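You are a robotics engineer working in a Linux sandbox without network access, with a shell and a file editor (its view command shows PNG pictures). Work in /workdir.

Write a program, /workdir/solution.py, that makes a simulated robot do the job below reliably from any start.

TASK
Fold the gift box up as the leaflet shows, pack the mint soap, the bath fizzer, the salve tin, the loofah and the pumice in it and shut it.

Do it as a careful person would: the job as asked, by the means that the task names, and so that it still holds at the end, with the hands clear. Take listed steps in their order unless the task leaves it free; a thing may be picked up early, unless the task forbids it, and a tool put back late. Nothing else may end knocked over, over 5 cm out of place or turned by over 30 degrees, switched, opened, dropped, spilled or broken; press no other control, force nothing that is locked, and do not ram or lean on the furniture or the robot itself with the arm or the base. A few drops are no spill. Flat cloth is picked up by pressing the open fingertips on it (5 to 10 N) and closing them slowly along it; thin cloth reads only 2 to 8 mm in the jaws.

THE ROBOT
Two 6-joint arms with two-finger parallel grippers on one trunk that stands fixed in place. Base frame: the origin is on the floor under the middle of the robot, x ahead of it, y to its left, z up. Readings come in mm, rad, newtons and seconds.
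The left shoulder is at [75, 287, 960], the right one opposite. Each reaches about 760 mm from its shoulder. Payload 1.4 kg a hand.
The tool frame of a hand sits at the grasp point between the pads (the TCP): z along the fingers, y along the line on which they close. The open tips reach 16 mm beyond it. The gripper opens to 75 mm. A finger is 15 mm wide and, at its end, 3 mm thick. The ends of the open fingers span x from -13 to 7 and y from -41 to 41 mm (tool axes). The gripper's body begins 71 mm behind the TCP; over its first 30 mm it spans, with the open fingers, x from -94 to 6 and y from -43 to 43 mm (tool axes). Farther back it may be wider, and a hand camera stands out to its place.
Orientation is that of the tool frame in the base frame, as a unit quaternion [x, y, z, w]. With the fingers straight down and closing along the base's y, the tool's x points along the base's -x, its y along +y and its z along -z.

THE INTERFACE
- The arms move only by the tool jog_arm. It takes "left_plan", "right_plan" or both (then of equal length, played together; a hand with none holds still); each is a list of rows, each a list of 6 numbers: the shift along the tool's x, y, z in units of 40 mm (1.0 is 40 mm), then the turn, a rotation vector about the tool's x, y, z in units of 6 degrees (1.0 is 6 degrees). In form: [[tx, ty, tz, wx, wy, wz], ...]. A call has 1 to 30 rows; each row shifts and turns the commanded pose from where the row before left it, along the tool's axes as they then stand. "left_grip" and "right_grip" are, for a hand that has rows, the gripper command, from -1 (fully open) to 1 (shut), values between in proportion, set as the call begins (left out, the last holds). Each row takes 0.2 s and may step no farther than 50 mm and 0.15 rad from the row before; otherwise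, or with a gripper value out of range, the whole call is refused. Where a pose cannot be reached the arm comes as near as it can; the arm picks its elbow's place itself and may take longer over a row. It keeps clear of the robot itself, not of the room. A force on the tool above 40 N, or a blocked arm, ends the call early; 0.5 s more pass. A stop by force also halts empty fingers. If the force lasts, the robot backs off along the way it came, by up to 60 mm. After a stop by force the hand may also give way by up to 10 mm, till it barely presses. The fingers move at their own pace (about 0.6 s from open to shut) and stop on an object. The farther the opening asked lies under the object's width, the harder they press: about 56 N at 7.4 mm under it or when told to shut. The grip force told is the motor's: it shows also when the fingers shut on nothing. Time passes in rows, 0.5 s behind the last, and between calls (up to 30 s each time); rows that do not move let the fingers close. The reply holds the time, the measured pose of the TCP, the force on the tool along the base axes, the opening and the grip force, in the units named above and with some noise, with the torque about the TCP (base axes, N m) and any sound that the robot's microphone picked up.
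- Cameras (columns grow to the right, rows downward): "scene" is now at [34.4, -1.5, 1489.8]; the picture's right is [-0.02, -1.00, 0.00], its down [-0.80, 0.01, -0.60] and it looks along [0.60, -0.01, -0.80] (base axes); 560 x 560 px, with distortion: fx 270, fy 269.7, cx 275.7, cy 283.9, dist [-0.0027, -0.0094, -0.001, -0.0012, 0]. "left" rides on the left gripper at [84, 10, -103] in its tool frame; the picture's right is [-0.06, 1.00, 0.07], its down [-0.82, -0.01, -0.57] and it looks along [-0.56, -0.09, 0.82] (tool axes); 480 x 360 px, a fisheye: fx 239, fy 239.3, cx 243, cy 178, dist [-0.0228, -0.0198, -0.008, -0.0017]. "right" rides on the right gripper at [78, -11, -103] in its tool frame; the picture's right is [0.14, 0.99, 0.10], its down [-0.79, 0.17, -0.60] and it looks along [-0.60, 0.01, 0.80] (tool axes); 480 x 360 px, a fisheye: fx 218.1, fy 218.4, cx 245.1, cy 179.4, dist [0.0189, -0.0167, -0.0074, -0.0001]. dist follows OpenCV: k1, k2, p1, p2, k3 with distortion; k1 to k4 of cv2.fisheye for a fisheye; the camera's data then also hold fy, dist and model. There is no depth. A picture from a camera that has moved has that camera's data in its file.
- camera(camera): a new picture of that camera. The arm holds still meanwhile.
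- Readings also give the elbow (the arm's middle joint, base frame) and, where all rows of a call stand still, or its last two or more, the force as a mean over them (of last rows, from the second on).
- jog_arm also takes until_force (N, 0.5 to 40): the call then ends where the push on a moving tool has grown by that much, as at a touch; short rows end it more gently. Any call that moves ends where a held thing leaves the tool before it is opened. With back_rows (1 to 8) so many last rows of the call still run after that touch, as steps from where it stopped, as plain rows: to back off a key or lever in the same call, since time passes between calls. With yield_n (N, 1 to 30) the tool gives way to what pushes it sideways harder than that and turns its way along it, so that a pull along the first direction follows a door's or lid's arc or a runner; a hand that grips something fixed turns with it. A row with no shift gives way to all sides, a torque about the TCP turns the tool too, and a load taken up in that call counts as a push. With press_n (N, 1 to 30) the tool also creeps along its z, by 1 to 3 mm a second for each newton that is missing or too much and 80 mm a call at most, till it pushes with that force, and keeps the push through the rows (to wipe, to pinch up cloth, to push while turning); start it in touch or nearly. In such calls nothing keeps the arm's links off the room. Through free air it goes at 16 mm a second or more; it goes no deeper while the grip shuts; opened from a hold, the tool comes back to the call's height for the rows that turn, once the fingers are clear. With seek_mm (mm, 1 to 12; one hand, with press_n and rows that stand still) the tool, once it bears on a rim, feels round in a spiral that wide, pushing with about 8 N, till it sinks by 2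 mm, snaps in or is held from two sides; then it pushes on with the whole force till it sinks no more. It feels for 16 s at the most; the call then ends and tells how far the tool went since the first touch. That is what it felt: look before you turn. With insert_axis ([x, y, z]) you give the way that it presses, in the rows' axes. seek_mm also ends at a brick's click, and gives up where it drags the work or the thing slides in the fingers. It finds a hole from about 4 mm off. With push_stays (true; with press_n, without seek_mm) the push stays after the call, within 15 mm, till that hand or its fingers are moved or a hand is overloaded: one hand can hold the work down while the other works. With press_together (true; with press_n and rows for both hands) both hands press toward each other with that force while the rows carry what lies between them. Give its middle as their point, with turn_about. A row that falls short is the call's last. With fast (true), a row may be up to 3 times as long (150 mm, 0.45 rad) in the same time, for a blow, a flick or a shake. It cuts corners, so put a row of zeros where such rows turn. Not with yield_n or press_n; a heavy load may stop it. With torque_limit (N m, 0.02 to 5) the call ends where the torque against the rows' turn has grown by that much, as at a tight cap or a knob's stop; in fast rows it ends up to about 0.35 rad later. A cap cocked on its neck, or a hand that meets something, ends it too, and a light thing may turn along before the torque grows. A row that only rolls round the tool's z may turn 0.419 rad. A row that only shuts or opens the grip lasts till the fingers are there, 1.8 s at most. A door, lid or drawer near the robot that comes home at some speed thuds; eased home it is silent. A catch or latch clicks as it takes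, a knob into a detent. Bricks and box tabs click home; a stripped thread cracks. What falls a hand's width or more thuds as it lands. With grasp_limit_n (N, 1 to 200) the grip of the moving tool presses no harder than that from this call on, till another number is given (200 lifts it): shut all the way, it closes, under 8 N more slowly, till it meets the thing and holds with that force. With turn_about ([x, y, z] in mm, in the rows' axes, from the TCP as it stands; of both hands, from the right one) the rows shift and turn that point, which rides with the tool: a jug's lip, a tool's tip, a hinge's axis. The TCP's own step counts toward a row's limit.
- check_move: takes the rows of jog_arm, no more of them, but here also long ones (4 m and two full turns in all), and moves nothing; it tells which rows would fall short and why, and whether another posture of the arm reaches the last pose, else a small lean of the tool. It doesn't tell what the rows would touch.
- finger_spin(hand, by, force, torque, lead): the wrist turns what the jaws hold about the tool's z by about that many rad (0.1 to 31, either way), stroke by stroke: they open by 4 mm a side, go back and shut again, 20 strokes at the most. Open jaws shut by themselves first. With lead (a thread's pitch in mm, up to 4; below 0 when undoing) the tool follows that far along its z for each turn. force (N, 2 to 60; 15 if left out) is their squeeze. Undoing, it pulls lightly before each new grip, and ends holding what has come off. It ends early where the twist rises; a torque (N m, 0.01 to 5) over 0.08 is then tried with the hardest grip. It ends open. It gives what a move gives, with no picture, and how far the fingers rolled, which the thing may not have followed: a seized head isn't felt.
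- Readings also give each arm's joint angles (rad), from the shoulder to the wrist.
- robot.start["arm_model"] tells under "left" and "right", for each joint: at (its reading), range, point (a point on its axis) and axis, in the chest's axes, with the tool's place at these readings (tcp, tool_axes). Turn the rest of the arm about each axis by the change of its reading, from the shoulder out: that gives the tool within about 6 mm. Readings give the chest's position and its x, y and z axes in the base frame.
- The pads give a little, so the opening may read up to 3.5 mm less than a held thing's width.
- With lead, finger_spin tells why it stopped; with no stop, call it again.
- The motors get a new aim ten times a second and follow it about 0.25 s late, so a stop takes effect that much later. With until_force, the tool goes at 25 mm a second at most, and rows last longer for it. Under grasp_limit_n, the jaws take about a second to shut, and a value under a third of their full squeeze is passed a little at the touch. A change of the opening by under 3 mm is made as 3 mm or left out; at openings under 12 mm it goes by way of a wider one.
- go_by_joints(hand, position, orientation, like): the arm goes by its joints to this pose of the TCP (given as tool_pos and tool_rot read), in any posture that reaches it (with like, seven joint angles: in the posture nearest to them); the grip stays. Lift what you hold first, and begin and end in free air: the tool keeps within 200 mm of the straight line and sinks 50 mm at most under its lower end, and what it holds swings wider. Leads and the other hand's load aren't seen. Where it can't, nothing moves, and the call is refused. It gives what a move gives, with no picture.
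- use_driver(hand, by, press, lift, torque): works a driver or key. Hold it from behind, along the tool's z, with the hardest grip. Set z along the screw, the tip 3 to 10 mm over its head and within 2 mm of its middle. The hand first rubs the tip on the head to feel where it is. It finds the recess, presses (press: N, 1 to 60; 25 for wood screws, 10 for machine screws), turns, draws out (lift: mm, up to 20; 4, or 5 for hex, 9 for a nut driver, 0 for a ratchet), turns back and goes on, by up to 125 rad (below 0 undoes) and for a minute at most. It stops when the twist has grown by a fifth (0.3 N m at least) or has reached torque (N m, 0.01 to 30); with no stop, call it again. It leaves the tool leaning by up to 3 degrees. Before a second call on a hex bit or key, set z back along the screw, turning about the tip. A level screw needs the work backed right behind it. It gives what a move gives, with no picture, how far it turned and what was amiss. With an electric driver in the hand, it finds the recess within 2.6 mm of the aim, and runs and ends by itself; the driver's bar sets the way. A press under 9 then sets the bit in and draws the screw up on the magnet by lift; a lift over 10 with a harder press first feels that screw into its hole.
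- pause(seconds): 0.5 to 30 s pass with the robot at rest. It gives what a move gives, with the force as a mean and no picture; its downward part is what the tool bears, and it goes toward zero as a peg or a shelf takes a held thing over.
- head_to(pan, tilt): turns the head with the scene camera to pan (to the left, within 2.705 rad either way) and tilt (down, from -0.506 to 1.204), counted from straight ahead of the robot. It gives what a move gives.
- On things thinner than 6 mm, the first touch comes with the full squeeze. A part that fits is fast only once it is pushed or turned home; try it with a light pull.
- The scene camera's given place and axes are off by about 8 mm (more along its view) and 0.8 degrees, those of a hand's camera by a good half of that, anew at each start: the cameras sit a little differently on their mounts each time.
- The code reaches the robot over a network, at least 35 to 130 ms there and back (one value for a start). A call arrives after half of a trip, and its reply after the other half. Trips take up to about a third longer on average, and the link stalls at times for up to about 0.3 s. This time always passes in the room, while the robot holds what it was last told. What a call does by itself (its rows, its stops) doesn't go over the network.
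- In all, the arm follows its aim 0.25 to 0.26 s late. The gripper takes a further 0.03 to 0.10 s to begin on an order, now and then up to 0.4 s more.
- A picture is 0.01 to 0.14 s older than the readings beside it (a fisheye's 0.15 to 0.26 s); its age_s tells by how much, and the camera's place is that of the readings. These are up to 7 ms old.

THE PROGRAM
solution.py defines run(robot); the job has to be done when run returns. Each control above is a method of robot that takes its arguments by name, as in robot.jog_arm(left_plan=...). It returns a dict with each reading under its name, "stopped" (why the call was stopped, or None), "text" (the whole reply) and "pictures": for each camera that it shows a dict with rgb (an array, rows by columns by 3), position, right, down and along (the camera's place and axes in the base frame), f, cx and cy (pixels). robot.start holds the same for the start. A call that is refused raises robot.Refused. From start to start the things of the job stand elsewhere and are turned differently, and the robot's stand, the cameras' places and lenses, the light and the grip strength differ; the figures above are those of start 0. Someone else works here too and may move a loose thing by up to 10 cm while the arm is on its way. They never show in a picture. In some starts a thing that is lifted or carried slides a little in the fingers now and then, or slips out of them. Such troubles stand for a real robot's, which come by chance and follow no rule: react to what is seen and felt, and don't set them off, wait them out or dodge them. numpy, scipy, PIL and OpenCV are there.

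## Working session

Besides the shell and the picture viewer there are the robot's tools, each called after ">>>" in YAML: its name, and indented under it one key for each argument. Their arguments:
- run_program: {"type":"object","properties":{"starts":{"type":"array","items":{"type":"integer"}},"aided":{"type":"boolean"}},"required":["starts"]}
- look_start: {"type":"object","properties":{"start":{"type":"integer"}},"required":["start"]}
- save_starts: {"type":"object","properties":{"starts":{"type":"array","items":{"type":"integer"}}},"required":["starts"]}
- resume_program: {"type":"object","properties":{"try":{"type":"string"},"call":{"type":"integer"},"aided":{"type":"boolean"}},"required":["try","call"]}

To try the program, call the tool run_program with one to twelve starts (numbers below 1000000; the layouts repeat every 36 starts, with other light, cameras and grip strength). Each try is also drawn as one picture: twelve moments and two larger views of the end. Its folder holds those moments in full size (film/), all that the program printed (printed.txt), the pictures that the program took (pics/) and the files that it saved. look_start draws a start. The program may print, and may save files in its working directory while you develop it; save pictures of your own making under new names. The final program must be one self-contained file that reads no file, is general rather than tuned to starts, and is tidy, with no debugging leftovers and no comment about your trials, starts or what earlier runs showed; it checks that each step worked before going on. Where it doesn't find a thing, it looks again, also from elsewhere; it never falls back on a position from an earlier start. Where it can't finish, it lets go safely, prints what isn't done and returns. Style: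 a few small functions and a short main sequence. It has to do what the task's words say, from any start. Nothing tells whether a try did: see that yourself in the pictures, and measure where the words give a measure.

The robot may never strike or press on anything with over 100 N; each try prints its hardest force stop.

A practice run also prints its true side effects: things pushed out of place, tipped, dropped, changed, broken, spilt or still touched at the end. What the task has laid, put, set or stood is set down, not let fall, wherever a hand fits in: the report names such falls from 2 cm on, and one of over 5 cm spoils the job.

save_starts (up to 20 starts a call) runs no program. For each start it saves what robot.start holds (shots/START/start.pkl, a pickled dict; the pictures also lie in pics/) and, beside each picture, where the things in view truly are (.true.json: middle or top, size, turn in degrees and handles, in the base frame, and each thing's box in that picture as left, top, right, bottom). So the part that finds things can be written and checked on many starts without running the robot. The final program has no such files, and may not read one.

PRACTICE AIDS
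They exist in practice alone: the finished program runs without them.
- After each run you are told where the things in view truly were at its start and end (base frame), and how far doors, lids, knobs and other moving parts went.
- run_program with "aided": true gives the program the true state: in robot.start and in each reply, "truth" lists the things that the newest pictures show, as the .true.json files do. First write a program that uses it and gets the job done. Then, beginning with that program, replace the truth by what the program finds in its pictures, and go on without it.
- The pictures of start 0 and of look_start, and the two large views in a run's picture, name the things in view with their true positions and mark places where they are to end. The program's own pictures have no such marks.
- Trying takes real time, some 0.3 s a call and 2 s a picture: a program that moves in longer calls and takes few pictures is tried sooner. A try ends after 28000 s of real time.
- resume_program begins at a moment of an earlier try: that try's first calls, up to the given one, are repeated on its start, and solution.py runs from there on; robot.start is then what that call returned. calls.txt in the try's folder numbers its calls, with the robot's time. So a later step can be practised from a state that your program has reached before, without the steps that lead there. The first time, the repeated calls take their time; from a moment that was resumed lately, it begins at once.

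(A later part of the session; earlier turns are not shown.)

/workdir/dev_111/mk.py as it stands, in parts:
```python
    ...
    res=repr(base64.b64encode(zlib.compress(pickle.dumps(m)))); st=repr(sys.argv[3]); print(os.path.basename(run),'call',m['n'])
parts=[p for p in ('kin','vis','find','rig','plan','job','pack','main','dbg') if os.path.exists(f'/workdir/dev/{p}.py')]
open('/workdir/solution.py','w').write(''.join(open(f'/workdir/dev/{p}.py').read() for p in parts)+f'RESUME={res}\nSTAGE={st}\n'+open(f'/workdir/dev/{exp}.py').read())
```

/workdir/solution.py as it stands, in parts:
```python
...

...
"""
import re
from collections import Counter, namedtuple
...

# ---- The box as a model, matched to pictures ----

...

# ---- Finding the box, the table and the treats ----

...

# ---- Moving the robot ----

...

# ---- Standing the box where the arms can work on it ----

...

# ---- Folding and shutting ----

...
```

```bash
cd /workdir && cat dev/plan.py dev/pack.py
```

```text
STATIONS = np.array(list(product(range(240, 481, 12), range(20, 401, 19), (*range(-40, 111, 10), 25, 35, 45))), float)
TIGHT, ENOUGH, AMPLE = -8.0, 5.0, 20.0


class Rehearsal:
    """Stands in for the rig and only notes where a motion takes the hands and the card."""

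    def __init__(self, motion, folds):
        self.scenes, self.shapes = [{}], [folds]
        motion(self)

    def expect(self, folds):
        self.shapes.append({**self.shapes[0], **{name: angle for name, (angle, _) in folds.items()}})

    def review(self, _, folds, *others):
        self.expect(folds)

    def go(self, hand, *aims, **_):
        for aim in aims:
            self.scenes.append({**self.scenes[-1], hand: aim})

    def approach(self, hand, aim, *_):
        self.go(hand, aim)

    def park(self, hand):
        self.scenes.append({other: aim for other, aim in self.scenes[-1].items() if other != hand})

    def lag(self, _):
        return np.zeros(3)

    def arrived(self, *_):
        return True

    def __getattr__(self, _):
        return lambda *_, **__: None

    travel, clicked = go, arrived


def aim_slack(belief, hand, aim, R, p):
    """The slack at an aim in each of many frames; the pose that a hard push commands must clear the plate too."""
    pose = aim.pose(R, p)
    if np.linalg.norm(aim.force) < 10:
        return belief.slack(hand, *pose)
    command = pose_for(hand, flexed(hand, belief.joints(hand, *pose), R @ aim.force, aim.point))
    return np.minimum(belief.slack(hand, *pose), off_plate(hand, *command).min(-1) + 4)


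def card_off_plate(folds, stations):
    """How far the card's raised parts keep from the robot's plate, under which they would catch, at each station."""
    rim, (R, p) = placed(folds, RIM_PANEL[::3], RIM_POINT[::3]), station_frames(stations, 0)
    return (R[:, 0] @ rim[rim[:, 2] > 40].T).min(1, initial=0) + p[:, 0] - PLATE_FRONT + 6


def leeway(rig, motion, stations, hopeless=0):
    """How far (degrees or mm) the arms keep from their limits and from each other in a motion, at each station."""
    (R, p), rehearsal = station_frames(stations, rig.belief.get("box")[2]), Rehearsal(motion, rig.belief.folds())
    least, scenes = np.full(len(stations), AMPLE), rehearsal.scenes
    for folds in rehearsal.shapes[1:]:
        least = np.minimum(least, card_off_plate(folds, stations))
    for before, scene in zip(scenes, scenes[1:]):
        alive = np.nonzero(least > hopeless)[0]
        for hand, aim in scene.items():
            if aim is not before.get(hand) and len(alive):
                least[alive] = np.minimum(least[alive], aim_slack(rig.belief, hand, aim, R[alive], p[alive]))
                if aim.force[2] < -10:
                    least[alive] -= 99 * (rig.table.least(rig.table.inside, aim.place[None], stations[alive]) < 4)
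    for scene in scenes:
        alive = np.nonzero(least > hopeless)[0]
        if len(scene) == 2 and len(alive):
            arms = [arm_balls(hand, *aim.pose(R[alive], p[alive])) for hand, aim in scene.items()]
            least[alive] = np.minimum(least[alive], gap(*arms))
    return least


def room_at(rig, stations, front=20):
    """A leeway for keeping the box off other things and on the table, which it needs under it from u = front on."""
    rim = placed(rig.belief.folds(), RIM_PANEL[::3], RIM_POINT[::3])
    feet = np.array([(front, 60, 0), (front, -60, 0), (76, 60, 0), (76, -60, 0)], float)
    clear, inside = rig.table.least(rig.table.clear, rim, stations), rig.table.least(rig.table.inside, feet, stations)
    plate = np.interp(card_off_plate(rig.belief.folds(), stations), (-20, 0, 13), (0, 7, AMPLE))
    return np.min([np.interp(clear, (-24, 6, 32), (0, 7, AMPLE)), (inside + 4) * (inside > 0), plate], 0)


def station_now(rig):
    return rig.belief.get("box")[None, [0, 1, 3]]


def leeways_here(rig, ways):
    return np.array([leeway(rig, way, station_now(rig), TIGHT)[0] for way in ways])


def wall_grip(side, flip, ahead, u=10, height=29):
    """An aim that has a standing side wall between the fingers."""
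    return Aim((u, 96.5 * SIDE[side], height), turn("y", -ahead) @ hand_turn(90 - 90 * flip))


def take_wall(rig, hand, grip, angle=90):
    """Close a hand on a side wall."""
    above = grip.shifted(0, np.sign(grip.place[1]) * 40 * cos(angle), 0)
    rig.approach(hand, above.shifted(0, 0, 110 - grip.place[2]), 38)
    rig.go(hand, above.shifted(0, 0, 60 - grip.place[2]))
    rig.settle(hand, 3)
    rig.go(hand, above.shifted(0, 0, 12), above)
    rig.grip(hand, SHUT)
    rig.check(hand, 1.0, 5.0)


def leave_wall(rig, hand, grip, folds):
    rig.grip(hand, 30)
    rig.go(hand, grip.shifted(0, 0, 110 - grip.place[2]))
    rig.review(rig.picture(hand), folds)


def carries(rig, start):
    """For each station the least room on the way from a start, the leeway of the best carry there and its (hand, side, grip)."""
    legs = [start + share * (STATIONS - start) for share in np.linspace(0.2, 1, 5)]
    best, ways = np.zeros(len(STATIONS)), np.full(len(STATIONS), None)
    for hand, side, flip, ahead in product(SIDE, SIDE, (1, -1), (0, 15, -15, 30, -30)):
        grip = wall_grip(side, flip, ahead)

        def holding(rig):
            rig.go(hand, grip, grip.shifted(0, 0, 80))

        at_start = leeway(rig, holding, start[None])[0]
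        if rig.belief.folds()[side + " side"] > 55 and at_start > 0:
            score = np.min([leeway(rig, holding, leg) for leg in legs], 0).clip(max=at_start)
            for k in np.nonzero(score > best + 1)[0]:
                best[k], ways[k] = score[k], (hand, side, grip)
    return np.min([room_at(rig, leg) for leg in legs], 0), best, ways


def carry(rig, hand, side, grip, station):
    """Lift the box a little by a side wall and set it down at a station."""
    angle = rig.belief.folds()[side + " side"]
    take_wall(rig, hand, grip, angle)
    height, way = rig.belief.get("box")[2], np.linspace(station_now(rig)[0], station, 6)
    rig.go(hand, *[grip.shifted(0, 0, 6).within(*frame) for frame in zip(*station_frames(way, height))], frame=BASE, speed=120)
    rig.belief.mean[rig.belief.at["box"]] = np.insert(station, 2, height)
    rig.go(hand, grip)
    leave_wall(rig, hand, grip, {side + " side": (angle, 1.5 if angle > 80 else 6)})


def route_toward(rig, targets):
    """The carries that take the box to the first target that it can get to, at most with one change of grip on the way."""
    start = station_now(rig)[0]
    room, direct, ways = carries(rig, start)
    for wanted, target in product((7, 3), targets) if direct.any() else ():
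        needed = min(room_at(rig, vec(start, target)).min() - 1, wanted)
        score = direct * (room >= needed) * (STATIONS == target).all(1)
        if score.max() < ENOUGH:
            more_room, onward, more_ways = carries(rig, target)
            both = np.minimum(direct, onward) * (np.minimum(room, more_room) >= needed)
            if both.max() > score.max() + 1:
                return [(*ways[both.argmax()], STATIONS[both.argmax()]), (*more_ways[both.argmax()], target)]
        if score.max() > 1:
            return [(*ways[score.argmax()], target)]
    return []


def bring_box(rig, steps, front):
    """Carry the box toward where the first step, and as many as may be of the next ones, can be done.

    Tells whether the box was moved.
    """
    stations = np.r_[station_now(rig), STATIONS[room_at(rig, STATIONS, front) > 0]]
    least, score = room_at(rig, stations, front), np.zeros(len(stations))
    for ways in steps:
        first = ways is steps[0]
        alive = np.nonzero(least > (0 if first else ENOUGH + 1))[0]
        if len(alive):
            least[alive] = np.minimum(least[alive], np.max([leeway(rig, way, stations[alive]) for way in ways], 0))
        score += 3 * least.clip(min=0) if first else np.where(least > ENOUGH + 1, least - 4, 0)
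    score -= 0.002 * np.linalg.norm((stations - stations[0]) * (1, 1, 3), axis=1)
    if score[0] > max(0.8 * score.max() - 4, 0):
        return False
    ranks = (1.35 ** np.arange(2, 24)).astype(int) - 1
    route = route_toward(rig, stations[np.argsort(-score)[ranks[ranks < (score > score[0]).sum()]]])
    for leg in route:
        carry(rig, *leg)
    return bool(route)


def make_room(rig, steps, front):
    """Move the box until the first of some steps is within reach; gives the leeway of each of that step's ways."""
    for wanted in (ENOUGH, 3, 1, 0):
        if min(leeways_here(rig, steps[0]).max(), room_at(rig, station_now(rig), front)[0]) > wanted or not bring_box(rig, steps, front):
            break
    scores = leeways_here(rig, steps[0])
    if scores.max() <= TIGHT:
        raise Unfinished("there is no room to work on the box")
    return scores


def perform(rig, name, steps, front):
    """Do the first of some steps on a panel, in the best way of those tried least."""
    scores = make_room(rig, steps, front)
    keys = [[(name, way.func), (name, way.func, k)] for k, way in enumerate(steps[0])]
    usable = np.nonzero(scores >= min(scores.max(), ENOUGH))[0]
    k = max(usable, key=lambda k: min(scores[k], 2 * ENOUGH) - 0.01 * k - AMPLE * sum(rig.tries[key] for key in keys[k]))
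    rig.tries.update(keys[k])
    steps[0][k](rig)


def recover(rig, outcomes=({},)):
    """After a stop: get the hands free and find the box again."""
    for _ in range(4):
        try:
            rig.let_go()
            return rig.overview(outcomes)
        except Stopped:
            continue
    raise Unfinished("the hands do not come free")


GRASP = vec(0, 0, 6)
WIDEST_TREAT = 57
EASY_REACH = 580
CERTAIN = 9.0
FRONT_WALL = -76
PLACES = np.array(list(product(np.arange(-33, 48, 4), np.arange(-60, 61, 4), [CARD])))


def finger_points(aim, opening):
    return (finger_edges(opening).reshape(-1, 3) - aim.point) @ aim.R.T + aim.place


def clearance(points, treats):
    """How far sets of points keep from the treats and from the box's walls."""
    u, v, w = np.moveaxis(points, -1, 0)
    rooms = [np.maximum(abs(np.maximum(abs(u - 1) - 74, abs(v) - 98)) - 4, w - 54)]
    rooms += [np.maximum(treat.room(points), w - treat.place[2] - 26) for treat in treats]
    return np.min(rooms, (0, -1))


def treat_grip(place, yaw, ahead, aside):
    return Aim(place + (0, 0, 13 + abs(aside) / 2), hand_turn(yaw, ahead, aside), point=GRASP)


def reach_left(rig, hand, aim, shifts):
    """What the arm has to spare at an aim and above it, for each of some shifts."""
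    box_R, box_p = rig.belief.box()
    p, R = aim.pose(box_R, box_p)
    p, nearest, R = p + shifts @ box_R.T, (finger_edges(OPEN) @ R[0]).min(), np.broadcast_to(R, (len(shifts), 3, 3))
    return np.min([p[:, 0] + nearest - PLATE_FRONT - 15, *(rig.belief.slack(hand, p + (0, 0, lift), R) for lift in (0, 65))], 0) - 4


def best_pick(rig, hand, lean, treat, others):
    """The score and the aim of the best grip with a lean; an oblong treat is best taken across."""
    def rated(skew):
        aim = treat_grip(treat.place, treat.heading + skew, *lean)
        reach, size = reach_left(rig, hand, aim, np.zeros((1, 3)))[0], span(treat, aim)
        room = clearance(finger_points(aim, size + 20), others)
        return min(reach, 6, 3 * reach) + min(room, 4) - (size - treat.width) / 2 - awkward, aim

    awkward = np.abs(lean) @ (0.13, 0.25) + (hand == "left")
    return max(map(rated, range(0, 360, 15)), key=lambda pick: pick[0])


def span(treat, aim):
    """The treat's size between the fingers."""
    return treat.width + (treat.length - treat.width) * abs(aim.R[:, 1] @ turn("z", treat.heading)[:, 0])


def best_put(rig, hand, lean, treat, lengthwise):
    """The score and the aim of the best free place in the box, corners first, and the treat as it will lie there."""
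    def rated(yaw):
        aim, heading = treat_grip(vec(0, 0, 0), yaw, *lean), yaw + 90 * lengthwise
        end = turn("z", heading)[:, 0] * (treat.length - treat.width) / 2
        fits = (abs(PLACES - (7, 0, 0)) + abs(end) + treat.width / 2 <= (58, 78, 99)).all(1)
        fingers = finger_points(aim, (treat.length if lengthwise else treat.width) + 8)
        rooms = [clearance(PLACES[:, None] + fingers, rig.packed), reach_left(rig, hand, aim, PLACES)]
        rooms += [other.room(PLACES + way * end) - treat.width / 2 + 3 for other in rig.packed for way in (1, -1)]
        room, last = np.min(rooms, 0), len(rig.packed) == TREAT_COUNT - 1
        score = room.clip(max=5) + (0.5 * room.clip(0, 16) if last else 0.08 * abs(PLACES - (7, 0, 0)).sum(1)) - 99 * ~fits
        place = PLACES[score.argmax()]
        return score.max(), aim.shifted(*place), Treat(place, heading, treat.length, treat.width)

    return max(map(rated, range(0, 360, 15)), key=lambda put: put[0])


def plan_packing(rig, treat, others):
    """The hand, the aims for picking and putting and the treat's place in the box; the hand keeps its lean, so the treat stays level."""
    best = (-np.inf,)
    for ahead, aside, hand in product((0, 10, -10, 20, -20, 30, -30), (0, 8, -8), ("right", "left")):
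        score, pick = best_pick(rig, hand, (ahead, aside), treat, [*others, *rig.packed])
        if score + 13 > best[0]:
            lengthwise = span(treat, pick) > treat.width + 0.9 * (treat.length - treat.width)
            more, put, laid = best_put(rig, hand, (ahead, aside), treat, lengthwise)
            if score + more > best[0]:
                best = (score + more, hand, pick, put, laid)
    return best[1:]


def plan_drawing_near(rig, treat, others):
    """The like for only moving a far treat to the near part of its board."""
    R, p = rig.belief.box()
    middle = vec(*rig.table.board[:2], p[2] + BOARD_HEIGHT)
    place = R.T @ (middle + 45 * unit((SHOULDER["right"] - middle) * (1, 1, 0)) - p)
    _, pick = max((best_pick(rig, "right", (ahead, 0), treat, others) for ahead in (25, 32, 38, 43)), key=lambda pick: pick[0])
    return "right", pick, pick.shifted(*(place - treat.place)), None


def beyond_reach(rig, treat):
    """How much too far off a treat lies for either hand to take it with little lean."""
    R, p = rig.belief.box()
    return max(min(np.linalg.norm((R @ treat.place + p - SHOULDER[hand])[:2]) for hand in SIDE) - EASY_REACH, 0)


def seen_treats(rig, view, middle, reach, least):
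    """The treats that a picture shows clearly enough round a place, in the box's frame, each on the level it lies on."""
    (R, p), eye = rig.belief.box(), rig.belief.camera(view)[1]
    treats = spot_treats(rig.belief, view, R @ vec(*middle[:2], BOARD_HEIGHT) + p, reach, 2 if reach > 200 else 1.5)
    for treat in treats:
        on_board = (abs((treat.place - (*rig.table.board[:2], 0)) @ turn("z", rig.table.board[2]))[:2] < BOARD.max(0)).all()
        ray = treat.place + (0, 0, TREAT_HEIGHT) - eye
        treat.place = R.T @ (treat.place - (0 if on_board else BOARD_HEIGHT - 2) * ray / ray[2] - p)
        treat.heading -= rig.belief.get("box")[3]
        treat.score += 0.1 * on_board
    return sorted((treat for treat in treats if treat.score > least), key=lambda treat: -treat.score)


def overlaps(treat, others):
    return sum(other.room(treat.place) < 0 for other in others)


def unknown(treats, known=(), inside=False):
    """Those of some treats, inside or else outside the box, that are none of the known ones."""
    return [treat for treat in treats if not overlaps(treat, known) and (abs(treat.place[:2]) < (85, 105)).all() == inside]


def loose_treats(rig, view, failed):
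    """The treats outside the box, seen from the head or else with a hand's camera; untried, near and big ones first."""
    rig.table.find_board(rig.belief, view)
    R, p = rig.belief.box()
    board = R.T @ (vec(*rig.table.board[:2], p[2]) - p)
    treats = unknown(seen_treats(rig, view, 0.6 * board, 380, 0.63))
    for share in (1, 0.5, 0):
        if not unknown(treats, failed):
            rig.travel("right", Aim(p + R @ (share * board) + (40, 0, 150), DOWN), BASE, grip=OPEN)
            treats += unknown(seen_treats(rig, rig.picture("right"), share * board, 170, 0.66), treats)
    likeliest = sorted(treats, key=partial(overlaps, others=failed))[:TREAT_COUNT - len(rig.packed)]
    return sorted(likeliest, key=lambda treat: (overlaps(treat, failed), beyond_reach(rig, treat), -treat.length))


def look_into(rig, yaw):
    rig.approach("right", Aim((15, 0, 100), hand_turn(yaw, 12)))


def pack_ways():
    return [partial(look_into, yaw=yaw) for yaw in (-30, 0, 30, 60)]


def slipped_in(rig):
    """The treats that lie in the box without having been set down there."""
    pack_ways()[leeways_here(rig, pack_ways()).argmax()](rig)
    return unknown(seen_treats(rig, rig.picture("right"), np.zeros(3), 80, 0.66), rig.packed, inside=True)


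def turned_up(rig, before, after, treat):
    """Where a lost treat has landed, on whichever face: the small patch, besides its old place, whose colour has changed."""
    R, p = rig.belief.box()
    old, new = (from_above(rig.belief, view, MAP, p[2] + TREAT_HEIGHT) for view in (before, after))
    change = np.interp(np.ptp(new - old, axis=-1) + 0.15 * abs(new - old).max(-1), (12, 60), (0, 1))
    change = cv2.morphologyEx(change, cv2.MORPH_OPEN, disc(1)) * (rig.table.inside > 0)
    places = (np.insert(MAP, 2, p[2] + BOARD_HEIGHT, -1) - p) @ R
    likely = cv2.GaussianBlur(change * np.interp(treat.room(places), (4, 16, 420, 440), (0.2, 1, 1, 0)), (0, 0), 3)
    place = places[np.unravel_index(likely.argmax(), likely.shape)]
    return [Treat(place, 0, 50, 50, CERTAIN)] if likely.max() > 0.06 and change.sum() < 500 else []


def take_up(rig, hand, pick, size, others):
    """Take a treat with a gentle grip and lift it over the others."""
    spare = np.clip(clearance(finger_points(pick, size + 20), others) - 6, 0, 8)
    rig.go(hand, pick.shifted(0, 0, 28), grip=size + 20 + 2 * spare)
    rig.settle(hand)
    rig.go(hand, pick)
    rig.check_place(hand, 10)
    rig.grip(hand, SHUT, 10)
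    rig.check(hand, 12, size + 6)
    rig.go(hand, pick.shifted(0, 0, 32))


def set_down(rig, hand, put, size):
    """Let go of a treat on the box's floor, widely if it was squashed, and feel that the fingers come up empty."""
    squashed = rig.opening(hand) < 0.6 * size
    for opening in (WIDEST_TREAT + 7 if squashed else rig.opening(hand) + 9, OPEN):
        rig.go(hand, put.shifted(0, 0, 28))
        rig.settle(hand)
        rig.go(hand, put, speed=80)
        rig.check(hand, 12, size + 6)
        rig.grip(hand, opening)
        rig.go(hand, put.shifted(0, 0, 64))
        rig.grip(hand, SHUT, 10)
        if rig.opening(hand) < 8:
            return rig.go(hand, put.shifted(0, 0, 90))
    raise Unfinished("a treat sticks to the fingers")


def sight(rig, treat, others):
    """Look at a treat closely, last from over the grip that will take it; gives the plan for moving it."""
    sightings = int(treat.score == CERTAIN)
    for _ in range(2):
        hand, pick, put, laid = (plan_drawing_near if beyond_reach(rig, treat) else plan_packing)(rig, treat, others)
        rig.park(OTHER[hand])
        rig.travel(hand, pick.shifted(*(vec(0, 0, 40) - 40 * pick.R[:, 2])), grip=OPEN, speed=220, grasp_limit_n=200)
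        rig.resync(hand)
        for near in seen_treats(rig, rig.picture(hand), treat.place, 22, 0.58)[:1]:
            pick, treat, sightings = pick.shifted(*(near.place - treat.place)), near, sightings + 1
    if not sightings:
        raise Stopped("the treat is not there")
    return treat, hand, pick, put, laid


def transfer(rig, others, treat, hand, pick, put, laid):
    """Move a treat as planned, or lay it back if the box has gone; note where it lies in the box."""
    size = span(treat, pick)
    take_up(rig, hand, pick, size, others)
    if not laid:
        return set_down(rig, hand, put, size)
    rig.go(hand, pick.shifted(0, 0, 67 - treat.place[2]))
    rig.travel(hand, put.shifted(0, 0, 64))
    if not rig.confirm(hand):
        rig.travel(hand, pick.shifted(0, 0, 64))
        return set_down(rig, hand, pick, size)
    set_down(rig, hand, put, size)
    seen = unknown(seen_treats(rig, rig.picture(hand), laid.place, 36, 0.66), rig.packed, inside=True)
    laid.place = seen[0].place if seen else laid.place
    rig.packed.append(laid)
    rig.doubted = False


def pack(rig):
    """Put the treats in the box; one that is missing after a failed try has fallen, into the box or beside it."""
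    failed, fallen = [], []
    for _ in range(4 * TREAT_COUNT):
        view = rig.overview()
        if len(rig.packed) >= TREAT_COUNT:
            return
        if not fallen and leeways_here(rig, pack_ways()).max() < 0:
            make_room(rig, [pack_ways(), shut_ways("lid")], FRONT_WALL)
            view = rig.overview()
        treats = loose_treats(rig, view, failed)
        if failed and len(unknown(treats, fallen)) + len(rig.packed) < TREAT_COUNT:
            treats = unknown(fallen) + unknown(treats, fallen)
            rig.packed += [] if unknown(fallen) else (slipped_in(rig) + fallen)[:1]
        try:
            fallen = []
            if treats:
                transfer(rig, treats[1:], *sight(rig, treats[0], treats[1:]))
        except Stopped:
            failed.append(treats[0])
            fallen = turned_up(rig, view, recover(rig), treats[0])
    raise Unfinished(f"only {len(rig.packed)} of the {TREAT_COUNT} treats are in the box")
```

```bash
cd /workdir && cat dev/job.py
```

```text
HINGES = {"left side": ((0, 96.5), (0, 1), 49.5), "right side": ((0, -96.5), (0, -1), 49.5),
          "left wing": ((205, 91.5), (0, 1), 40.8), "right wing": ((205, -91.5), (0, -1), 40.8),
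          "flap": ((268.5, 0), (1, 0), 40.5)}
SETTING_TIME = 10
SPRING = 0.59
OVERBEND = {"side": 152.5, "wing": 157, "flap": 122}
CLOSED = {"back": (88, 1), "lid": (93, 6), "flap": (86, 2)}
AJAR = {"back": (48, 10), "lid": (40, 15)}
SPRUNG = {"front": (50, 8), "top": (48, 10), "inner": (15, 20)}
FLAT = {"front": (18, 10), "top": (0, 3), "inner": (0, 3)}


def astride(name, flip, lean, inset, tilt, opening=OPEN, press=0, lift=0, share=0):
    """An aim across a hinge, tilted inward about the inner fingertip, which stands so far inside the hinge."""
    hinge, out = (vec(*part, 0) for part in HINGES[name][:2])
    down = vec(0, 0, -1)
    R = turn(np.cross(down, out), tilt) @ np.array([np.cross(flip * out, down), flip * out, down]).T
    R, along = R @ turn("y", lean), vec(0, flip * share, 0)
    corner = TIP - (5 * np.sign(lean), flip * (opening / 2 + 3), 0)
    return Aim(hinge - inset * out + (0, 0, CARD + lift) + R @ along, R, press * down, corner + along)


def lift_edge(rig, hand, flip, lean, name, folds):
    """Start a crease: one finger holds the card down, the other catches the panel's edge, and the hand tilts."""
    width, angle = HINGES[name][2], max(folds[name], 0)
    at, (share, press) = partial(astride, name, flip, lean, 73 - width * cos(angle)), (12, 24) if angle < 6 else (0, 19)
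    rig.approach(hand, at(-2.3, lift=70))
    rig.go(hand, at(-2.3, lift=6 + width * sin(angle)))
    rig.settle(hand)
    rig.go(hand, at(-2.3), at(-2.3, press=press, share=share), speed=50)
    rig.feel_floor(hand)
    rig.go(hand, at(-2.3, 70, press, share=share), grip=50, grasp_limit_n=17)
    rig.go(hand, at(30, 56, press), speed=50)
    rig.go(hand, at(33, press=8), grip=OPEN, speed=80)
    rig.go(hand, at(0, press=3), at(0), at(0, lift=70))
    rig.review(rig.picture(hand), {name: (15 + angle, 12)})


def scoop_up(rig, hand, flip, lean, name, folds):
    """Get a finger under a raised panel, pinch the panel upright and bend it a little beyond."""
    at, inward = partial(astride, name, flip, lean, 5), -vec(*HINGES[name][1], 0) * np.interp(folds[name], (35, 60), (0, 10))
    rig.approach(hand, at(-2.3, lift=70))
    rig.go(hand, at(-2.3, lift=12 + 50 * sin(folds[name])).shifted(*inward))
    rig.settle(hand)
    rig.go(hand, at(-8, 56, lift=7).shifted(*inward), grip=56)
    rig.go(hand, at(-15, 30, lift=8), at(-15, 3, lift=2), at(-15, 3, 3, 2), grip=SHUT, grasp_limit_n=40)
    rig.grip(hand, SHUT, 40)
    rig.go(hand, at(0, 3, 3, 2), at(30, 3, 3, 3))
    rig.pause(2)
    rig.go(hand, at(-10, 3, 2, 2), at(-10, 3, lift=2))
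    rig.grip(hand, 36)
    rig.go(hand, at(0, 3, lift=70))
    rig.review(rig.picture(hand), {name: (66, 10)})


def bend_over(rig, hand, flip, lean, name, folds):
    """Pinch a standing panel and hold it bent far over, since card springs back; the hand may brush the wall opposite."""
    def at(fold, depth=18, press=0):
        R = astride(name, flip, lean, 0, fold - 90).R
        return Aim((*HINGES[name][0], CARD / 2), R, (0, 0, -press), TIP + (0, 0, depth))

    most = OVERBEND[name.split()[-1]]
    start, rest = max(folds[name], 75), SPRING * most
    brushed = [wall for wall, angle in folds.items() if "side" in name and "side" in wall and angle > 80]
    rig.approach(hand, at(90, 100), 44)
    rig.go(hand, at(start, 60))
    rig.settle(hand)
    rig.go(hand, at(start))
    rig.grip(hand, SHUT, 45)
    rig.check(hand, 1.0, 6.0)
    rig.go(hand, at(90, press=4), at(most - 25, press=4), at(most, press=4))
    rig.pause(SETTING_TIME)
    rig.go(hand, at(most - 25, press=3), at(rest, press=2), at(rest))
    rig.grip(hand, 30)
    rig.go(hand, at(rest, 60), at(90, 100))
    ears = {ear: (-14, 6) for ear in FOLDS if PANELS[ear][0] in (name, *brushed)}
    rig.review(rig.picture(hand), {**dict.fromkeys(brushed, (88, 7)), name: (rest, 3), **ears})


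def crease_ways(name, folds=None):
    folds = folds or {name: 70}
    motion = lift_edge if folds[name] < 22 else scoop_up if folds[name] < 55 else bend_over
    movable = max(folds.values()) >= 55
    leans = (0, 10, -10) if motion is bend_over else (0,) if movable else (0, 12, -12, 22, -22)
    return [partial(motion, hand=hand, flip=flip, lean=lean, name=name, folds=folds) for lean, hand, flip in product(leans, SIDE, (1, -1))]


def hold_down(rig, hand, spot):
    """Pin the box to the table with shut fingertips."""
    rig.approach(hand, spot.shifted(0, 0, 90), SHUT)
    rig.go(hand, spot.shifted(0, 0, 17), spot, spot.pressing(18))
    rig.feel_floor(hand)


def let_up(rig, hand, spot):
    rig.go(hand, spot, spot.shifted(*(vec(0, 0, 50) - 50 * spot.R[:, 2])))
    rig.park(hand)


def spot(u, v, *orientation):
    return Aim((u, v, CARD), hand_turn(*orientation))


def pushing(yaw, direction, slant=0):
    """A hand leant just so far along a push that the tapering fingers' front slants no more than given."""
    R = hand_turn(yaw)
    taper = np.degrees(np.arctan(max(-R[:, 0] @ direction, 0) + 0.3 * abs(R[:, 1] @ direction)))
    return turn(np.cross(direction, (0, 0, 1)), max(taper - slant, 0)) @ R


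def tuck_ear(rig, hand, held, name, angle, yaw):
    """Sweep an ear far round with shut fingers, then set its side upright again.

    At first only the fingers' tip touches the ear, low down; a higher push would tip the side in and jam the ear.
    """
    side, end, _ = name.split()
    s, e = SIDE[side], 1 if end == "back" else -1

    def at(sweep, lift=0):
        radius, height = np.interp(sweep, (45, 115), (45, 40)), np.interp(sweep, (30, 75, 110), (12, 32, 35))
        place = (e * (73.2 + radius * cos(sweep)), s * (100 - radius * sin(sweep)), height + lift)
        return Aim(place, pushing(s * yaw, -vec(e * sin(sweep), s * cos(sweep), 0), np.interp(sweep, (65, 95, 148), (-4, 18, 35))))

    def beside(v, w, push=0):
        return Aim((e * 50, s * v, w), at(0).R, (0, -s * push, 0))

    hold_down(rig, OTHER[hand], held)
    start = min(angle, -10) - 32
    rig.approach(hand, at(start, 80), SHUT)
    rig.go(hand, at(start))
    rig.go(hand, *[at(sweep) for sweep in np.linspace(start, 158 + 10 * e, 9)[1:]], speed=80)
    rig.pause(3)
    likely = 88 + 4 * e if rig.arrived(hand, 21) else 55
    rig.go(hand, at(110), at(62), at(62, 55), speed=80)
    rig.go(hand, beside(135, 75), beside(135, 38))
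    rig.go(hand, beside(98, 38, 1.5), beside(125, 38), beside(110, 110), speed=80)
    close = rig.picture(hand)
    rig.park(hand)
    let_up(rig, OTHER[hand], held)
    rig.review(close, {name: (likely, 12), side + " side": (88, 2)})


def ear_ways(name, folds=None):
    angle = folds[name] if folds else -14
    yaws = (0, 25, 50, 85, -25) if "back" in name else (75, 100, 130, 160, 55, 35)
    holds = [(hand, spot(0, -10 * s, s * yaw, 10, 35 * s)) for yaw in (10, -20, 50) for hand, s in SIDE.items()]
    holds += [("left", spot(-160, -60, *turned)) for turned in ((0, 35), (60, 38, 9), (30, 30, -27), (-75, 20, 36))]
    holds += [("left", spot(180, -70, 0, 20, 36)), ("left", spot(-36, -49, 108, 31, -19))]
    return [partial(tuck_ear, hand=hand, held=held, name=name, angle=angle, yaw=yaw) for yaw in yaws for hand, held in holds]


def pitched(aim, u, degrees, lift):
    """An aim as it lies when the box is tipped about its floor's edge at u."""
    R, edge = turn("y", degrees), vec(u, 0, 0)
    return aim.within(R, edge - R @ edge + (0, 0, lift))


def tip_over(rig, hand, grip, name, degrees):
    """Start the front or back wall's crease by tipping the box over it, against the table."""
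    u = np.sign(degrees) * 76.5
    take_wall(rig, hand, grip)
    rig.go(hand, *[pitched(grip, u, share * degrees, 7) for share in (0.2, 0.45, 0.7, 1)], speed=60)
    rig.pause(SETTING_TIME)
    rig.go(hand, pitched(grip, u, degrees / 2, 4), grip)
    leave_wall(rig, hand, grip, {name: (20, 8)})


def tip_ways(name, folds=None):
    leans, degrees = ((-16, -8, 0), -48) if name == "front" else ((26, 34, 16), 62)
    return [partial(tip_over, hand=hand, grip=wall_grip(side, 1, lean, -25, CARD + 1), name=name, degrees=degrees)
            for hand, side, lean in product(SIDE, SIDE, leans)]


def press_top(rig, hand, top):
    """Feel about for the rolled wall's top and keep pressing on it; tells whether it was found."""
    for shift in (0, -4, 4, -8):
        aim = top.shifted(shift, 0, 0)
        rig.go(hand, aim.shifted(0, 0, 10))
        rig.settle(hand)
        rig.go(hand, aim, aim.pressing(16), speed=60)
        if rig.arrived(hand, 12):
            rig.go(hand, aim.pressing(16 if rig.clicked() else 23), speed=60)
            return True
        rig.go(hand, aim, aim.shifted(0, 0, 12))
    return False


def rolled(rig):
    """The folds of the rolled front wall; its top counts as home only if the tabs were heard to click."""
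    top = 81 if rig.clicked() else 75
    return {"front": (89, 1), "top": (top, 0), "inner": (180 - top, 0), "left side": (89, 1), "right side": (89, 1),
            "left front ear": (90, 0), "right front ear": (90, 0)}


def fork(flip, lean, finger, u, w, tilt, opening, push=0, press=0):
    """An aim across the front wall for the outer fingertip (-1), the inner one (1) or their middle."""
    across = finger * opening / 2 + 2 * (finger > 0)
    return Aim((u, 45 * flip, w), hand_turn(-90 * flip, lean, flip * tilt), (push, 0, -press), TIP + (0, flip * across, 0))


def pinch_home(rig, hand, held, flip, lean):
    """Pinch the rolled wall together while the other hand presses its tabs home."""
    helper, top, middle = OTHER[hand], Aim((-72, -65 * flip, 53), held.R), partial(fork, flip, lean, 0, -72)
    rig.go(hand, middle(8, 1, 0))
    rig.grip(hand, SHUT)
    rig.go(helper, held, held.shifted(0, -20 * flip, 70), top.shifted(0, 0, 18))
    rig.check(hand, 5.5, 20)
    rig.expect(rolled(rig))
    rig.look(helper)
    rig.grip(hand, SHUT, 9)
    press_top(rig, helper, top)
    rig.grip(hand, 30)
    rig.go(helper, top, top.shifted(15, -35 * flip, 60))
    rig.park(helper)
    rig.go(hand, middle(105, 10, 0))
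    rig.review(rig.picture(hand), rolled(rig))


def raise_front(rig, hand, outer):
    """Catch the long front panel under its edge and hold it upright for a while; it springs back about half way."""
    rig.go(hand, outer(-186, 10, 2, OPEN))
    rig.go(hand, outer(-174, 14, 6, OPEN), outer(-166, 27, 10, OPEN, 1), outer(-145, 51, 20, OPEN, 2), outer(-120, 68, 22, OPEN, 2), speed=80)
    rig.go(hand, outer(-99, 76, 15, 50, 2), outer(-80, 78, 12, 50, 2.5), grip=50)
    rig.expect({"front": (46, 4) if rig.arrived(hand, 15) else (15, 8)})
    rig.check_place(hand, 15)
    rig.pause(3)
    rig.go(hand, outer(-138, 58, 15, 50), outer(-165, 72, 0, 50), outer(-170, 115, -4, 50))


def turn_inner_wall(rig, hand, inner, bent):
    """Push the front panel upright again and on by its edge, as hard as it takes to fold the inner wall over.

    A panel that is bent already is met lower down and more gently.
    """
    def at(u, w, tilt, opening, push=0, press=0):
        return inner(u, min(w, 63) if bent else w, tilt, opening, push * (0.45 if bent else 1), press)

    rig.go(hand, inner(-167, 115, -9, 0), inner(-167, 95, -9, 0), grip=SHUT)
    rig.go(hand, at(-167, 54, -9, 0))
    rig.go(hand, at(-150, 56, 0, 0, 1), at(-131, 70, 10, 0, 1.5), speed=80)
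    rig.go(hand, at(-105, 83, 18, 50, 2), at(-75, 89, 24, 50, 4), speed=80, grip=50)
    for push in (5, 7.5, 10):
        rig.go(hand, at(-60, 86, 27, 50, push), speed=60)
        if rig.lag(hand)[0] < 7:
            rig.expect(SPRUNG)
            break
    back = np.minimum(rig.lag(hand) + 2, 0)
    rig.go(hand, at(-53, 79, 30, 50, push, 0.5 * push).shifted(*back), at(-43, 67, 30, 50, 0.5 * push, push).shifted(*back),
           at(-39, 53, 20, 50, 0, push + 2), speed=80)
    rig.check_place(hand, 15)


def roll_front(rig, hand, held, flip, lean, folds):
    """Raise the front wall, roll the inner wall over the ears and lock it."""
    outer, inner = (partial(fork, flip, lean, finger) for finger in (-1, 1))
    hold_down(rig, OTHER[hand], held)
    rig.travel(hand, outer(-150, 110, 0, OPEN).shifted(0, 140 * flip, 0), grip=OPEN)
    rig.expect({"front": (max(folds["front"], 28), 12)})
    rig.approach(hand, outer(-186, 110, 0, OPEN))
    if folds["front"] < 34:
        raise_front(rig, hand, outer)
    turn_inner_wall(rig, hand, inner, folds["top"] > 25)
    rig.go(hand, outer(-82, 30, 8, 42, 0, 8), outer(-81, 18, 3, 42, 0, 6), speed=80, grip=42)
    rig.expect({"inner": (40, 20)})
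    rig.grip(hand, 27)
    rig.go(hand, outer(-80, 8, 0, 27, 1, 6))
    pinch_home(rig, hand, held, flip, lean)


def forking_ways(motion, **details):
    return [partial(motion, hand=hand, flip=flip, lean=lean, held=spot(25, -10 * flip, yaw * flip, ahead, 34 * flip), **details)
            for lean in (10, 20, 27, 33) for hand, flip in SIDE.items() for yaw, ahead in ((10, 10), (45, -10), (105, 20))]


def roll_ways(name, folds=None):
    return forking_ways(roll_front, folds=folds or {"front": 20, "top": 0})


def pinch_again(rig, hand, held, flip, lean):
    above = fork(flip, lean, 0, -68, 110, 0, 0)
    rig.approach(OTHER[hand], held.shifted(0, 0, 90), SHUT)
    rig.go(OTHER[hand], held)
    rig.travel(hand, above.shifted(-60, 140 * flip, 0))
    rig.approach(hand, above, 50)
    pinch_home(rig, hand, held, flip, lean)


def lock_tabs(rig, hand, top):
    """Press the tabs home; if no top is felt, the wall may have sprung open."""
    rig.approach(hand, top.shifted(0, 0, 50), SHUT)
    others = [] if press_top(rig, hand, top) else [{**SPRUNG, "inner": (50, 15)}]
    rig.go(hand, top, top.shifted(0, 0, 60))
    rig.review(rig.picture(hand), rolled(rig), *others)


def lock_ways(name, folds=None):
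    return [partial(lock_tabs, hand=hand, top=Aim((-71, 0, 53), hand_turn(yaw, ahead)))
            for ahead, yaw, hand in product((0, 15), (0, -40, 40), SIDE)] + forking_ways(pinch_again)


def shut_lid(rig, hand, flip, back, lid):
    """One hand forks the front wall, as a stop and as a shoehorn for the flap; the other brings the lid over."""
    s, helper = SIDE[hand], OTHER[hand]

    def horn(tilt, opening, press=0, push=0, lift=0, out=0):
        return Aim((-68.5 - out, -10 * flip, 52.5 + lift), turn("y", -tilt) @ hand_turn(-90 * flip, 3), (push, 0, -press),
                   (0, flip * opening / 2, 7))

    def on_lid(back, lid, push=0, press=0):
        (R, t), lean = panel_frames({"back": back, "lid": lid})["lid"], hand_turn(-90 * s, 10, -22 * s)
        if back + lid < 65:
            return Aim(R @ vec(270, 0, 0) + t, lean, (-push, 0, 0), (0, -4 * s, -2))
        return Aim(R @ vec(250, 0, 0) + t, lean, R @ vec(0, 0, push) - (0, 0, press), (0, -2 * s, 16))

    rig.approach(helper, horn(45, 30, lift=70), 30)
    rig.go(helper, horn(45, 30, lift=25))
    rig.settle(helper)
    rig.go(helper, horn(45, 30), horn(45, 30, 4))
    rig.go(helper, horn(45, 22, 9, 2), grip=22, grasp_limit_n=7)
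    below = on_lid(max(back - 10, 9), lid)
    rig.travel(hand, below.shifted(35, 0, 105), grip=SHUT, grasp_limit_n=200)
    rig.resync(hand)
    rig.go(hand, below.shifted(35, 0, 0))
    rig.go(hand, below, *[on_lid(angle, lid, 3) for angle in np.linspace(back + 2, 60, 3)], speed=80)
    rig.go(hand, on_lid(75, lid, 2), on_lid(90, lid, 1.5), on_lid(90, max(lid, 12), 1.5), speed=80)
    rig.go(hand, *[on_lid(88, max(lid, angle), 1, 0.5) for angle in (30, 42, 52)], speed=60)
    rig.go(helper, horn(45, 22, 5))
    rig.go(hand, on_lid(87, 62, 1, 1), on_lid(87, 70, 1, 1), speed=60)
    rig.check_place(hand, 28)
    rig.go(helper, horn(32, 22, 5), horn(20, 22, 5), speed=60)
    rig.go(hand, on_lid(87, 77, 2, 2), on_lid(87, 84, 2, 2), speed=50)
    rig.go(helper, horn(25, 22), horn(25, 22, lift=30, out=16), speed=60)
    rig.go(helper, horn(25, 22, lift=70, out=70))
    rig.go(hand, on_lid(90, 90, 0, 4), on_lid(90, 90, 0, 12), speed=50)
    rig.check_place(hand, 22)
    rig.pause(SETTING_TIME)
    rig.go(hand, on_lid(90, 90), on_lid(90, 90).shifted(0, 0, 130))
    rig.review(rig.picture(helper), CLOSED, AJAR)


def shut_ways(name, folds=None):
    back, lid = (folds["back"], folds["lid"]) if folds else (20, 0)
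    return [partial(shut_lid, hand=hand, flip=flip, back=back, lid=lid) for hand, flip in product(SIDE, (1, -1))]
```

```bash
cd /workdir && cat dev/dbg.py; python3 -c "import pyflakes" ; python3 -c "import pylint"
```

```text
import zlib, traceback, pickle, copy, base64, time
np.set_printoptions(precision=1,suppress=True,linewidth=200)
SHORT={'front wall':'front','wall top':'top','inner wall':'inner','back wall':'back','lid flap':'flap','left lid wing':'left wing','right lid wing':'right wing'}
ABBR=lambda k:''.join(w[0] for w in k.split()) if ' ' in k else k
class Spy:
    def __init__(s,robot): s.r=robot; s.Refused=robot.Refused; s.T={}; s.cur={}; s.n=0; s.snd=[]; s.start=s.note(robot.start)
    def note(s,r):
        s.cur={t['name']:t for t in r.get('truth',[])}; s.T.update(s.cur)
        for k,v in r.items():
            if 'out of reach' in k or (k=='stopped' and v): say('  !!',s.n,k if k!='stopped' else '',str(v).replace('stopped in ','')[:62],nl='')
            if 'sound' in k or 'hear' in k: say('~~',s.n,v,nl='')
        return r
    def __getattr__(s,k):
        def f(**kw):
            r=getattr(s.r,k)(**kw); s.n+=1; return s.note(r)
        return f
LOG=[]; DES=[15]; LAST={}
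def say(*a,nl='\n'):
    with open('log.txt','a') as f: print(nl+str(a[0]),*a[1:],file=f,end=' ')
def tfolds(T):
    return {SHORT.get(k[9:],k[9:]):t['now'] for k,t in T.items() if 'now' in t}
def tbox(rig):
    b=rig.robot.cur.get('gift box')
    if not b: return ''
    R,p=rig.belief.box(); d=np.round(R.T@(vec(*b['centre'])-p-vec(0,0,1.5))).astype(int)
    return f"{d} {((b['yaw']+90-rig.belief.get('box')[3]+180)%360-180) if 'yaw' in b else 99:.1f}"+(f" tilt{b['tilt']}" if b.get('tilt') else '')
def newbox(rig):
    t=tbox(rig); o=LAST.get('box'); LAST['box']=t or o; return '' if t==o else t
def sh(rig,h=None,tag=''):
    R,p=rig.belief.box(); o=[]
    for h in ([h] if h else SIDE):
        o+=[h[0],np.round(R.T@(rig.aim[h].place-p)).astype(int),np.round(rig.where(h)).astype(int),'F',np.round(R.T@rig.reading[h+'_ft_force']).astype(int),f'w{rig.opening(h):.0f}','L',np.round(np.degrees(np.arcsin((R.T@rig.belief.tool(h,rig.joints(h))[1])[:2,2]))).astype(int)]
    o+=[f'DESYNC{h[0]}{d:.0f}' for h in SIDE for d in [np.linalg.norm(rig.felt_command(h)[0]-rig.command[h][0])] if d>DES[0]]
    g=gap(*[arm_balls(h,*rig.read_pose(h)) for h in SIDE]); o+=[f'gap{g:.0f}'] if g<25 else []
    say(rig.robot.n,tag,*o,'|',newbox(rig),' '.join(f'{ABBR(k)}={v:.1f}' if abs(v)<10 else f'{ABBR(k)}={v:.0f}' for k,v in sorted(tfolds(rig.robot.cur).items()) if abs(v-LAST.get(k,0))>.7)); LAST.update({k:v for k,v in tfolds(rig.robot.cur).items() if abs(v-LAST.get(k,0))>.7})
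_see=Belief.see_box; _pic=Rig.picture; _move=Rig.move
SEE=[0.6]; TRACE=[]; RIG=[]; VERB=[1]
def picture(rig,cam):
    v=_pic(rig,cam); LOG.append(dict(n=rig.robot.n,name=cam,pic=v.lens,tool=rig.read_pose(cam) if cam in SIDE else None,before=(rig.belief.mean.copy(),rig.belief.cov.copy()),truth=dict(rig.robot.cur),T=dict(rig.robot.T),off=getattr(rig,'off',None),where=[f.name for f in traceback.extract_stack()[-7:-1]],q={h:rig.joints(h) for h in SIDE},w={h:rig.opening(h) for h in SIDE})); v.index=len(LOG)-1; return v
def see_box(b,view,*a,**k):
    LOG[view.index].setdefault('fits',[]).append((b.mean.copy(),b.cov.copy())); LOG[view.index]['before']=LOG[view.index]['fits'][0]
    r=_see(b,view,*a,**k); LOG[view.index]['after']=b.mean.copy(); LOG[view.index].setdefault('shares',[]).append(r)
    if r<SEE[0] and view.index and len(LOG[view.index]['shares'])==1: say(f'<{view.name[0]}#{view.index}:{100*r:.0f}>',nl='')
    return r
def where(self, hand, point=None):
    (p, R), (box_R, box_p) = self.belief.tool(hand, self.joints(hand)), self.belief.box()
    return box_R.T @ (p + R @ (self.aim[hand].point if point is None else vec(*point)) - box_p)
Rig.where=where
def move(rig,paths,*a,**k):
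    r=_move(rig,paths,*a,**k)
    R,p=rig.belief.box()
    for h in paths: TRACE.append(dict(n=rig.robot.n,h=h,at=[(f.name,f.line) for f in traceback.extract_stack()[-5:-1] if f.name not in('go','move','travel')][-1],aim=R.T@(rig.aim[h].place-p),pos=rig.where(h),F=R.T@rig.reading[h+'_ft_force'],push=R.T@rig.aim[h].force,w=rig.opening(h),folds=tfolds(rig.robot.T),box=tbox(rig)))
    if VERB[0]: sh(rig,list(paths)[0] if len(paths)==1 else None)
    return r
Belief.see_box=see_box; Rig.picture=picture; Rig.move=move
MARKS={}
def mark(rig,name,loud=1):
    rig.reading=rig.robot.pause(seconds=0.5)
    MARKS[name]=copy.deepcopy(dict({k:v for k,v in rig.__dict__.items() if k not in('tries','robot','reading','belief','aim','table','packed')},packed=[t.__dict__ for t in rig.packed],table=rig.table and {k:np.asarray(v).clip(-120,127).astype(np.int8) if k!='board' else v for k,v in rig.table.__dict__.items()},n=rig.robot.n,T=rig.robot.T,belief=rig.belief.__dict__,aim={h:a.__dict__ for h,a in rig.aim.items()}))
    if loud: say('== mark',name,rig.robot.n,f"t={rig.reading['time_s']:.0f}")
def begin(robot):
    rig=Rig(Spy(robot)); RIG[:]=[rig]
    if RESUME:
        m=pickle.loads(zlib.decompress(base64.b64decode(RESUME))); rig.robot.n=m.pop('n'); rig.robot.T=m.pop('T'); rig.belief.__dict__.update(m.pop('belief')); rig.aim={h:Aim(**a) for h,a in m.pop('aim').items()}; t=m.pop('table'); rig.table=Table.__new__(Table); rig.table.__dict__.update({k:v.astype(float) for k,v in (t or {}).items()}); rig.packed=[Treat(**t) for t in m.pop('packed',[]) or []] if not isinstance(m.get('packed'),int) else [Treat((0,0,0),0,40,40)]*5*m.pop('packed'); rig.__dict__.update(m)
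    return rig
def run(robot):
    rig=begin(robot)
    try: main(rig)
    except (Unfinished,SystemError) as e: say('END',e)
    except Exception: say(traceback.format_exc()[-700:])
    finally:
        pickle.dump(LOG,open('log.pkl','wb')); pickle.dump(TRACE,open('trace.pkl','wb')); pickle.dump(MARKS,open('marks.pkl','wb'))
_perform=perform; _carry=carry; _pause=Rig.pause; _recover=recover; _review=Rig.review; _transfer=transfer; _fold=fold
def recover(rig,*a):
    import sys
    say('RECOVER',str(sys.exc_info()[1])[:25]); r=_recover(rig,*a); say(changes(rig),nl=''); return r
def carry(rig,hand,side,grip,station):
    mark(rig,str(rig.robot.n+1),0); say(rig.robot.n,'carry',hand[0]+side[0],station.astype(int)); _carry(rig,hand,side,grip,station)
def told(way):
    def f(rig):
        if isinstance(rig,Rig):
            mark(rig,str(rig.robot.n+1),0)
            say(rig.robot.n,way.func.__name__.split('_')[0],*[ABBR(v) if k=='name' else v[0].upper() if k=='hand' else v for k,v in way.keywords.items() if k in('hand','name','yaw','lean') and (v!=0 or k=='yaw')])
        way(rig)
    f.func=way.func
    return f
def changes(rig,th=3,bel=1):
    B=rig.belief.folds(); T=tfolds(rig.robot.T); o=[]
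    for k in FOLDS:
        t=T.get(k,0) if T else B[k]
        if abs(t-LAST.get(k,0))>th or bel and abs(B[k]-LAST.get('b'+k,0))>th:
            o.append(f'{ABBR(k)}={t:.0f}'+(f'/{B[k]:.0f}' if bel and abs(B[k]-t)>3.5 else '')); LAST[k]=t
            if bel: LAST['b'+k]=B[k]
    return ' '.join(o)
def review(rig,*a):
    _review(rig,*a); b=rig.robot.cur.get('gift box'); say('>',changes(rig),nl='')
    if b and hasattr(rig,'off'):
        d=vec(*b['centre'],b['yaw']+90)-rig.belief.get('box')-rig.off; d[3]=(d[3]+180)%360-180
        if np.hypot(*d[:2])>7 or abs(d[3])>3 or abs(d[2])>7: say('ERR',np.round(d).astype(int),nl='')
        rig.off=rig.off+0.4*d
BUDGET=[999]
def perform(rig,name,steps,*a,**k):
    BUDGET[0]-=1
    if BUDGET[0]<0: raise SystemError('budget')
    return _perform(rig,name,[[told(w) for w in steps[0]],*steps[1:]],*a,**k)
def pause(rig,s):
    _pause(rig,s)
    if s>1 and VERB[0]: say('(',changes(rig,9,0),')',nl='')
Rig.pause=pause; Rig.review=review
ITEMS=('pumice','mint soap','loofah','salve tin','bath fizzer')
def nearest(rig,place):
    R,p=rig.belief.box(); c=[(np.linalg.norm((d:=R.T@(vec(*t['centre'])-p-rig.off[:3])-place)[:2]),n,d,t) for n,t in rig.robot.cur.items() if n in ITEMS]
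    if not c: return ''
    _,n,d,t=min(c); return f"{n[:4]} {np.round(d).astype(int)} y{(t.get('yaw',0)-rig.belief.get('box')[3])%180:.0f}"+(f" tilt{t['tilt']}" if t.get('tilt') else '')
_si=slipped_in
def slipped_in(rig):
    r=_si(rig); say('slipped',*['%.0f%s'%(100*t.score,nearest(rig,t.place)[:1]) for t in r]); return r
def transfer(rig,o,t,hand,pick,put,laid):
    say(rig.robot.n,'take',hand,np.round(t.place).astype(int),f'{t.length}x{t.width} y{t.heading%180:.0f} s{t.score:.2f} lean{np.degrees(np.arccos(-pick.R[2,2])):.0f}',nearest(rig,t.place))
    _transfer(rig,o,t,hand,pick,put,laid); say('put',np.round(put.place[:2]).astype(int),nearest(rig,put.place)[4:],nl='')
_tu=turned_up
def turned_up(rig,*a):
    r=_tu(rig,*a); say('turned up',*[(np.round(t.place),nearest(rig,t.place)) for t in r],nl=''); return r
Traceback (most recent call last):
  File "<string>", line 1, in <module>
    import pyflakes
ModuleNotFoundError: No module named 'pyflakes'
Traceback (most recent call last):
  File "<string>", line 1, in <module>
    import pylint
ModuleNotFoundError: No module named 'pylint'
```

```bash
cd /workdir && cp -r dev dev_111 && cat > dev/final.py <<'E'
HEAD='''"""Fold a flat mailer box as its leaflet shows, pack five bath treats in it and shut it.

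Lengths are in mm, angles in degrees and forces in newtons; joint angles are in rad.
"""
'''
TITLES={'vis':'The box as a model, matched to pictures','find':'Finding the box, the table and the treats','rig':'Moving the robot',
 'plan':'Standing the box where the arms can work on it','job':'Folding and shutting','pack':'Packing','main':'The job'}
s=HEAD+open('/workdir/dev/kin.py').read().strip('\n')+'\n'
for p,t in TITLES.items():
    s+=f'\n\n# ---- {t} ----\n\n'+open(f'/workdir/dev/{p}.py').read().strip('\n')+'\n'
open('/workdir/solution.py','w').write(s)
import ast,re,collections
tree=ast.parse(s); words=collections.Counter(re.findall(r'[A-Za-z_]\w*',re.sub(r'""".*?"""','',s,flags=re.S)))
for n in ast.walk(tree):
    names=[n.name] if isinstance(n,(ast.FunctionDef,ast.ClassDef)) else [n.id] if isinstance(n,ast.Name) and isinstance(n.ctx,ast.Store) else [n.asname or n.name] if isinstance(n,ast.alias) else []
    for k in names:
        if words[k]<2: print('unused',k)
    if isinstance(n,ast.FunctionDef):
        loads={m.id for m in ast.walk(n) if isinstance(m,ast.Name) and isinstance(m.ctx,ast.Load)}
        st={m.id for m in ast.walk(n) if isinstance(m,ast.Name) and isinstance(m.ctx,ast.Store)}|{a.arg for a in n.args.args}
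        u=[k for k in st-loads if not k.startswith('_') and k!='self']
        if u: print('unused in',n.name,u)
        if n.end_lineno-n.lineno>32: print('long',n.name,n.end_lineno-n.lineno)
print(len(s.splitlines()),'lines; longest',max(map(len,s.splitlines())))
E
python3 dev/final.py && python3 -c "import solution"; df -h /workdir | tail -1
```

```text
unused in tip_ways ['folds']
unused in roll_ways ['name']
unused in lock_ways ['name', 'folds']
long shut_lid 37
unused in shut_ways ['name']
unused run
unused __getattr__
1930 lines; longest 142
/dev/vda        252G   12G   70G  15% /
```

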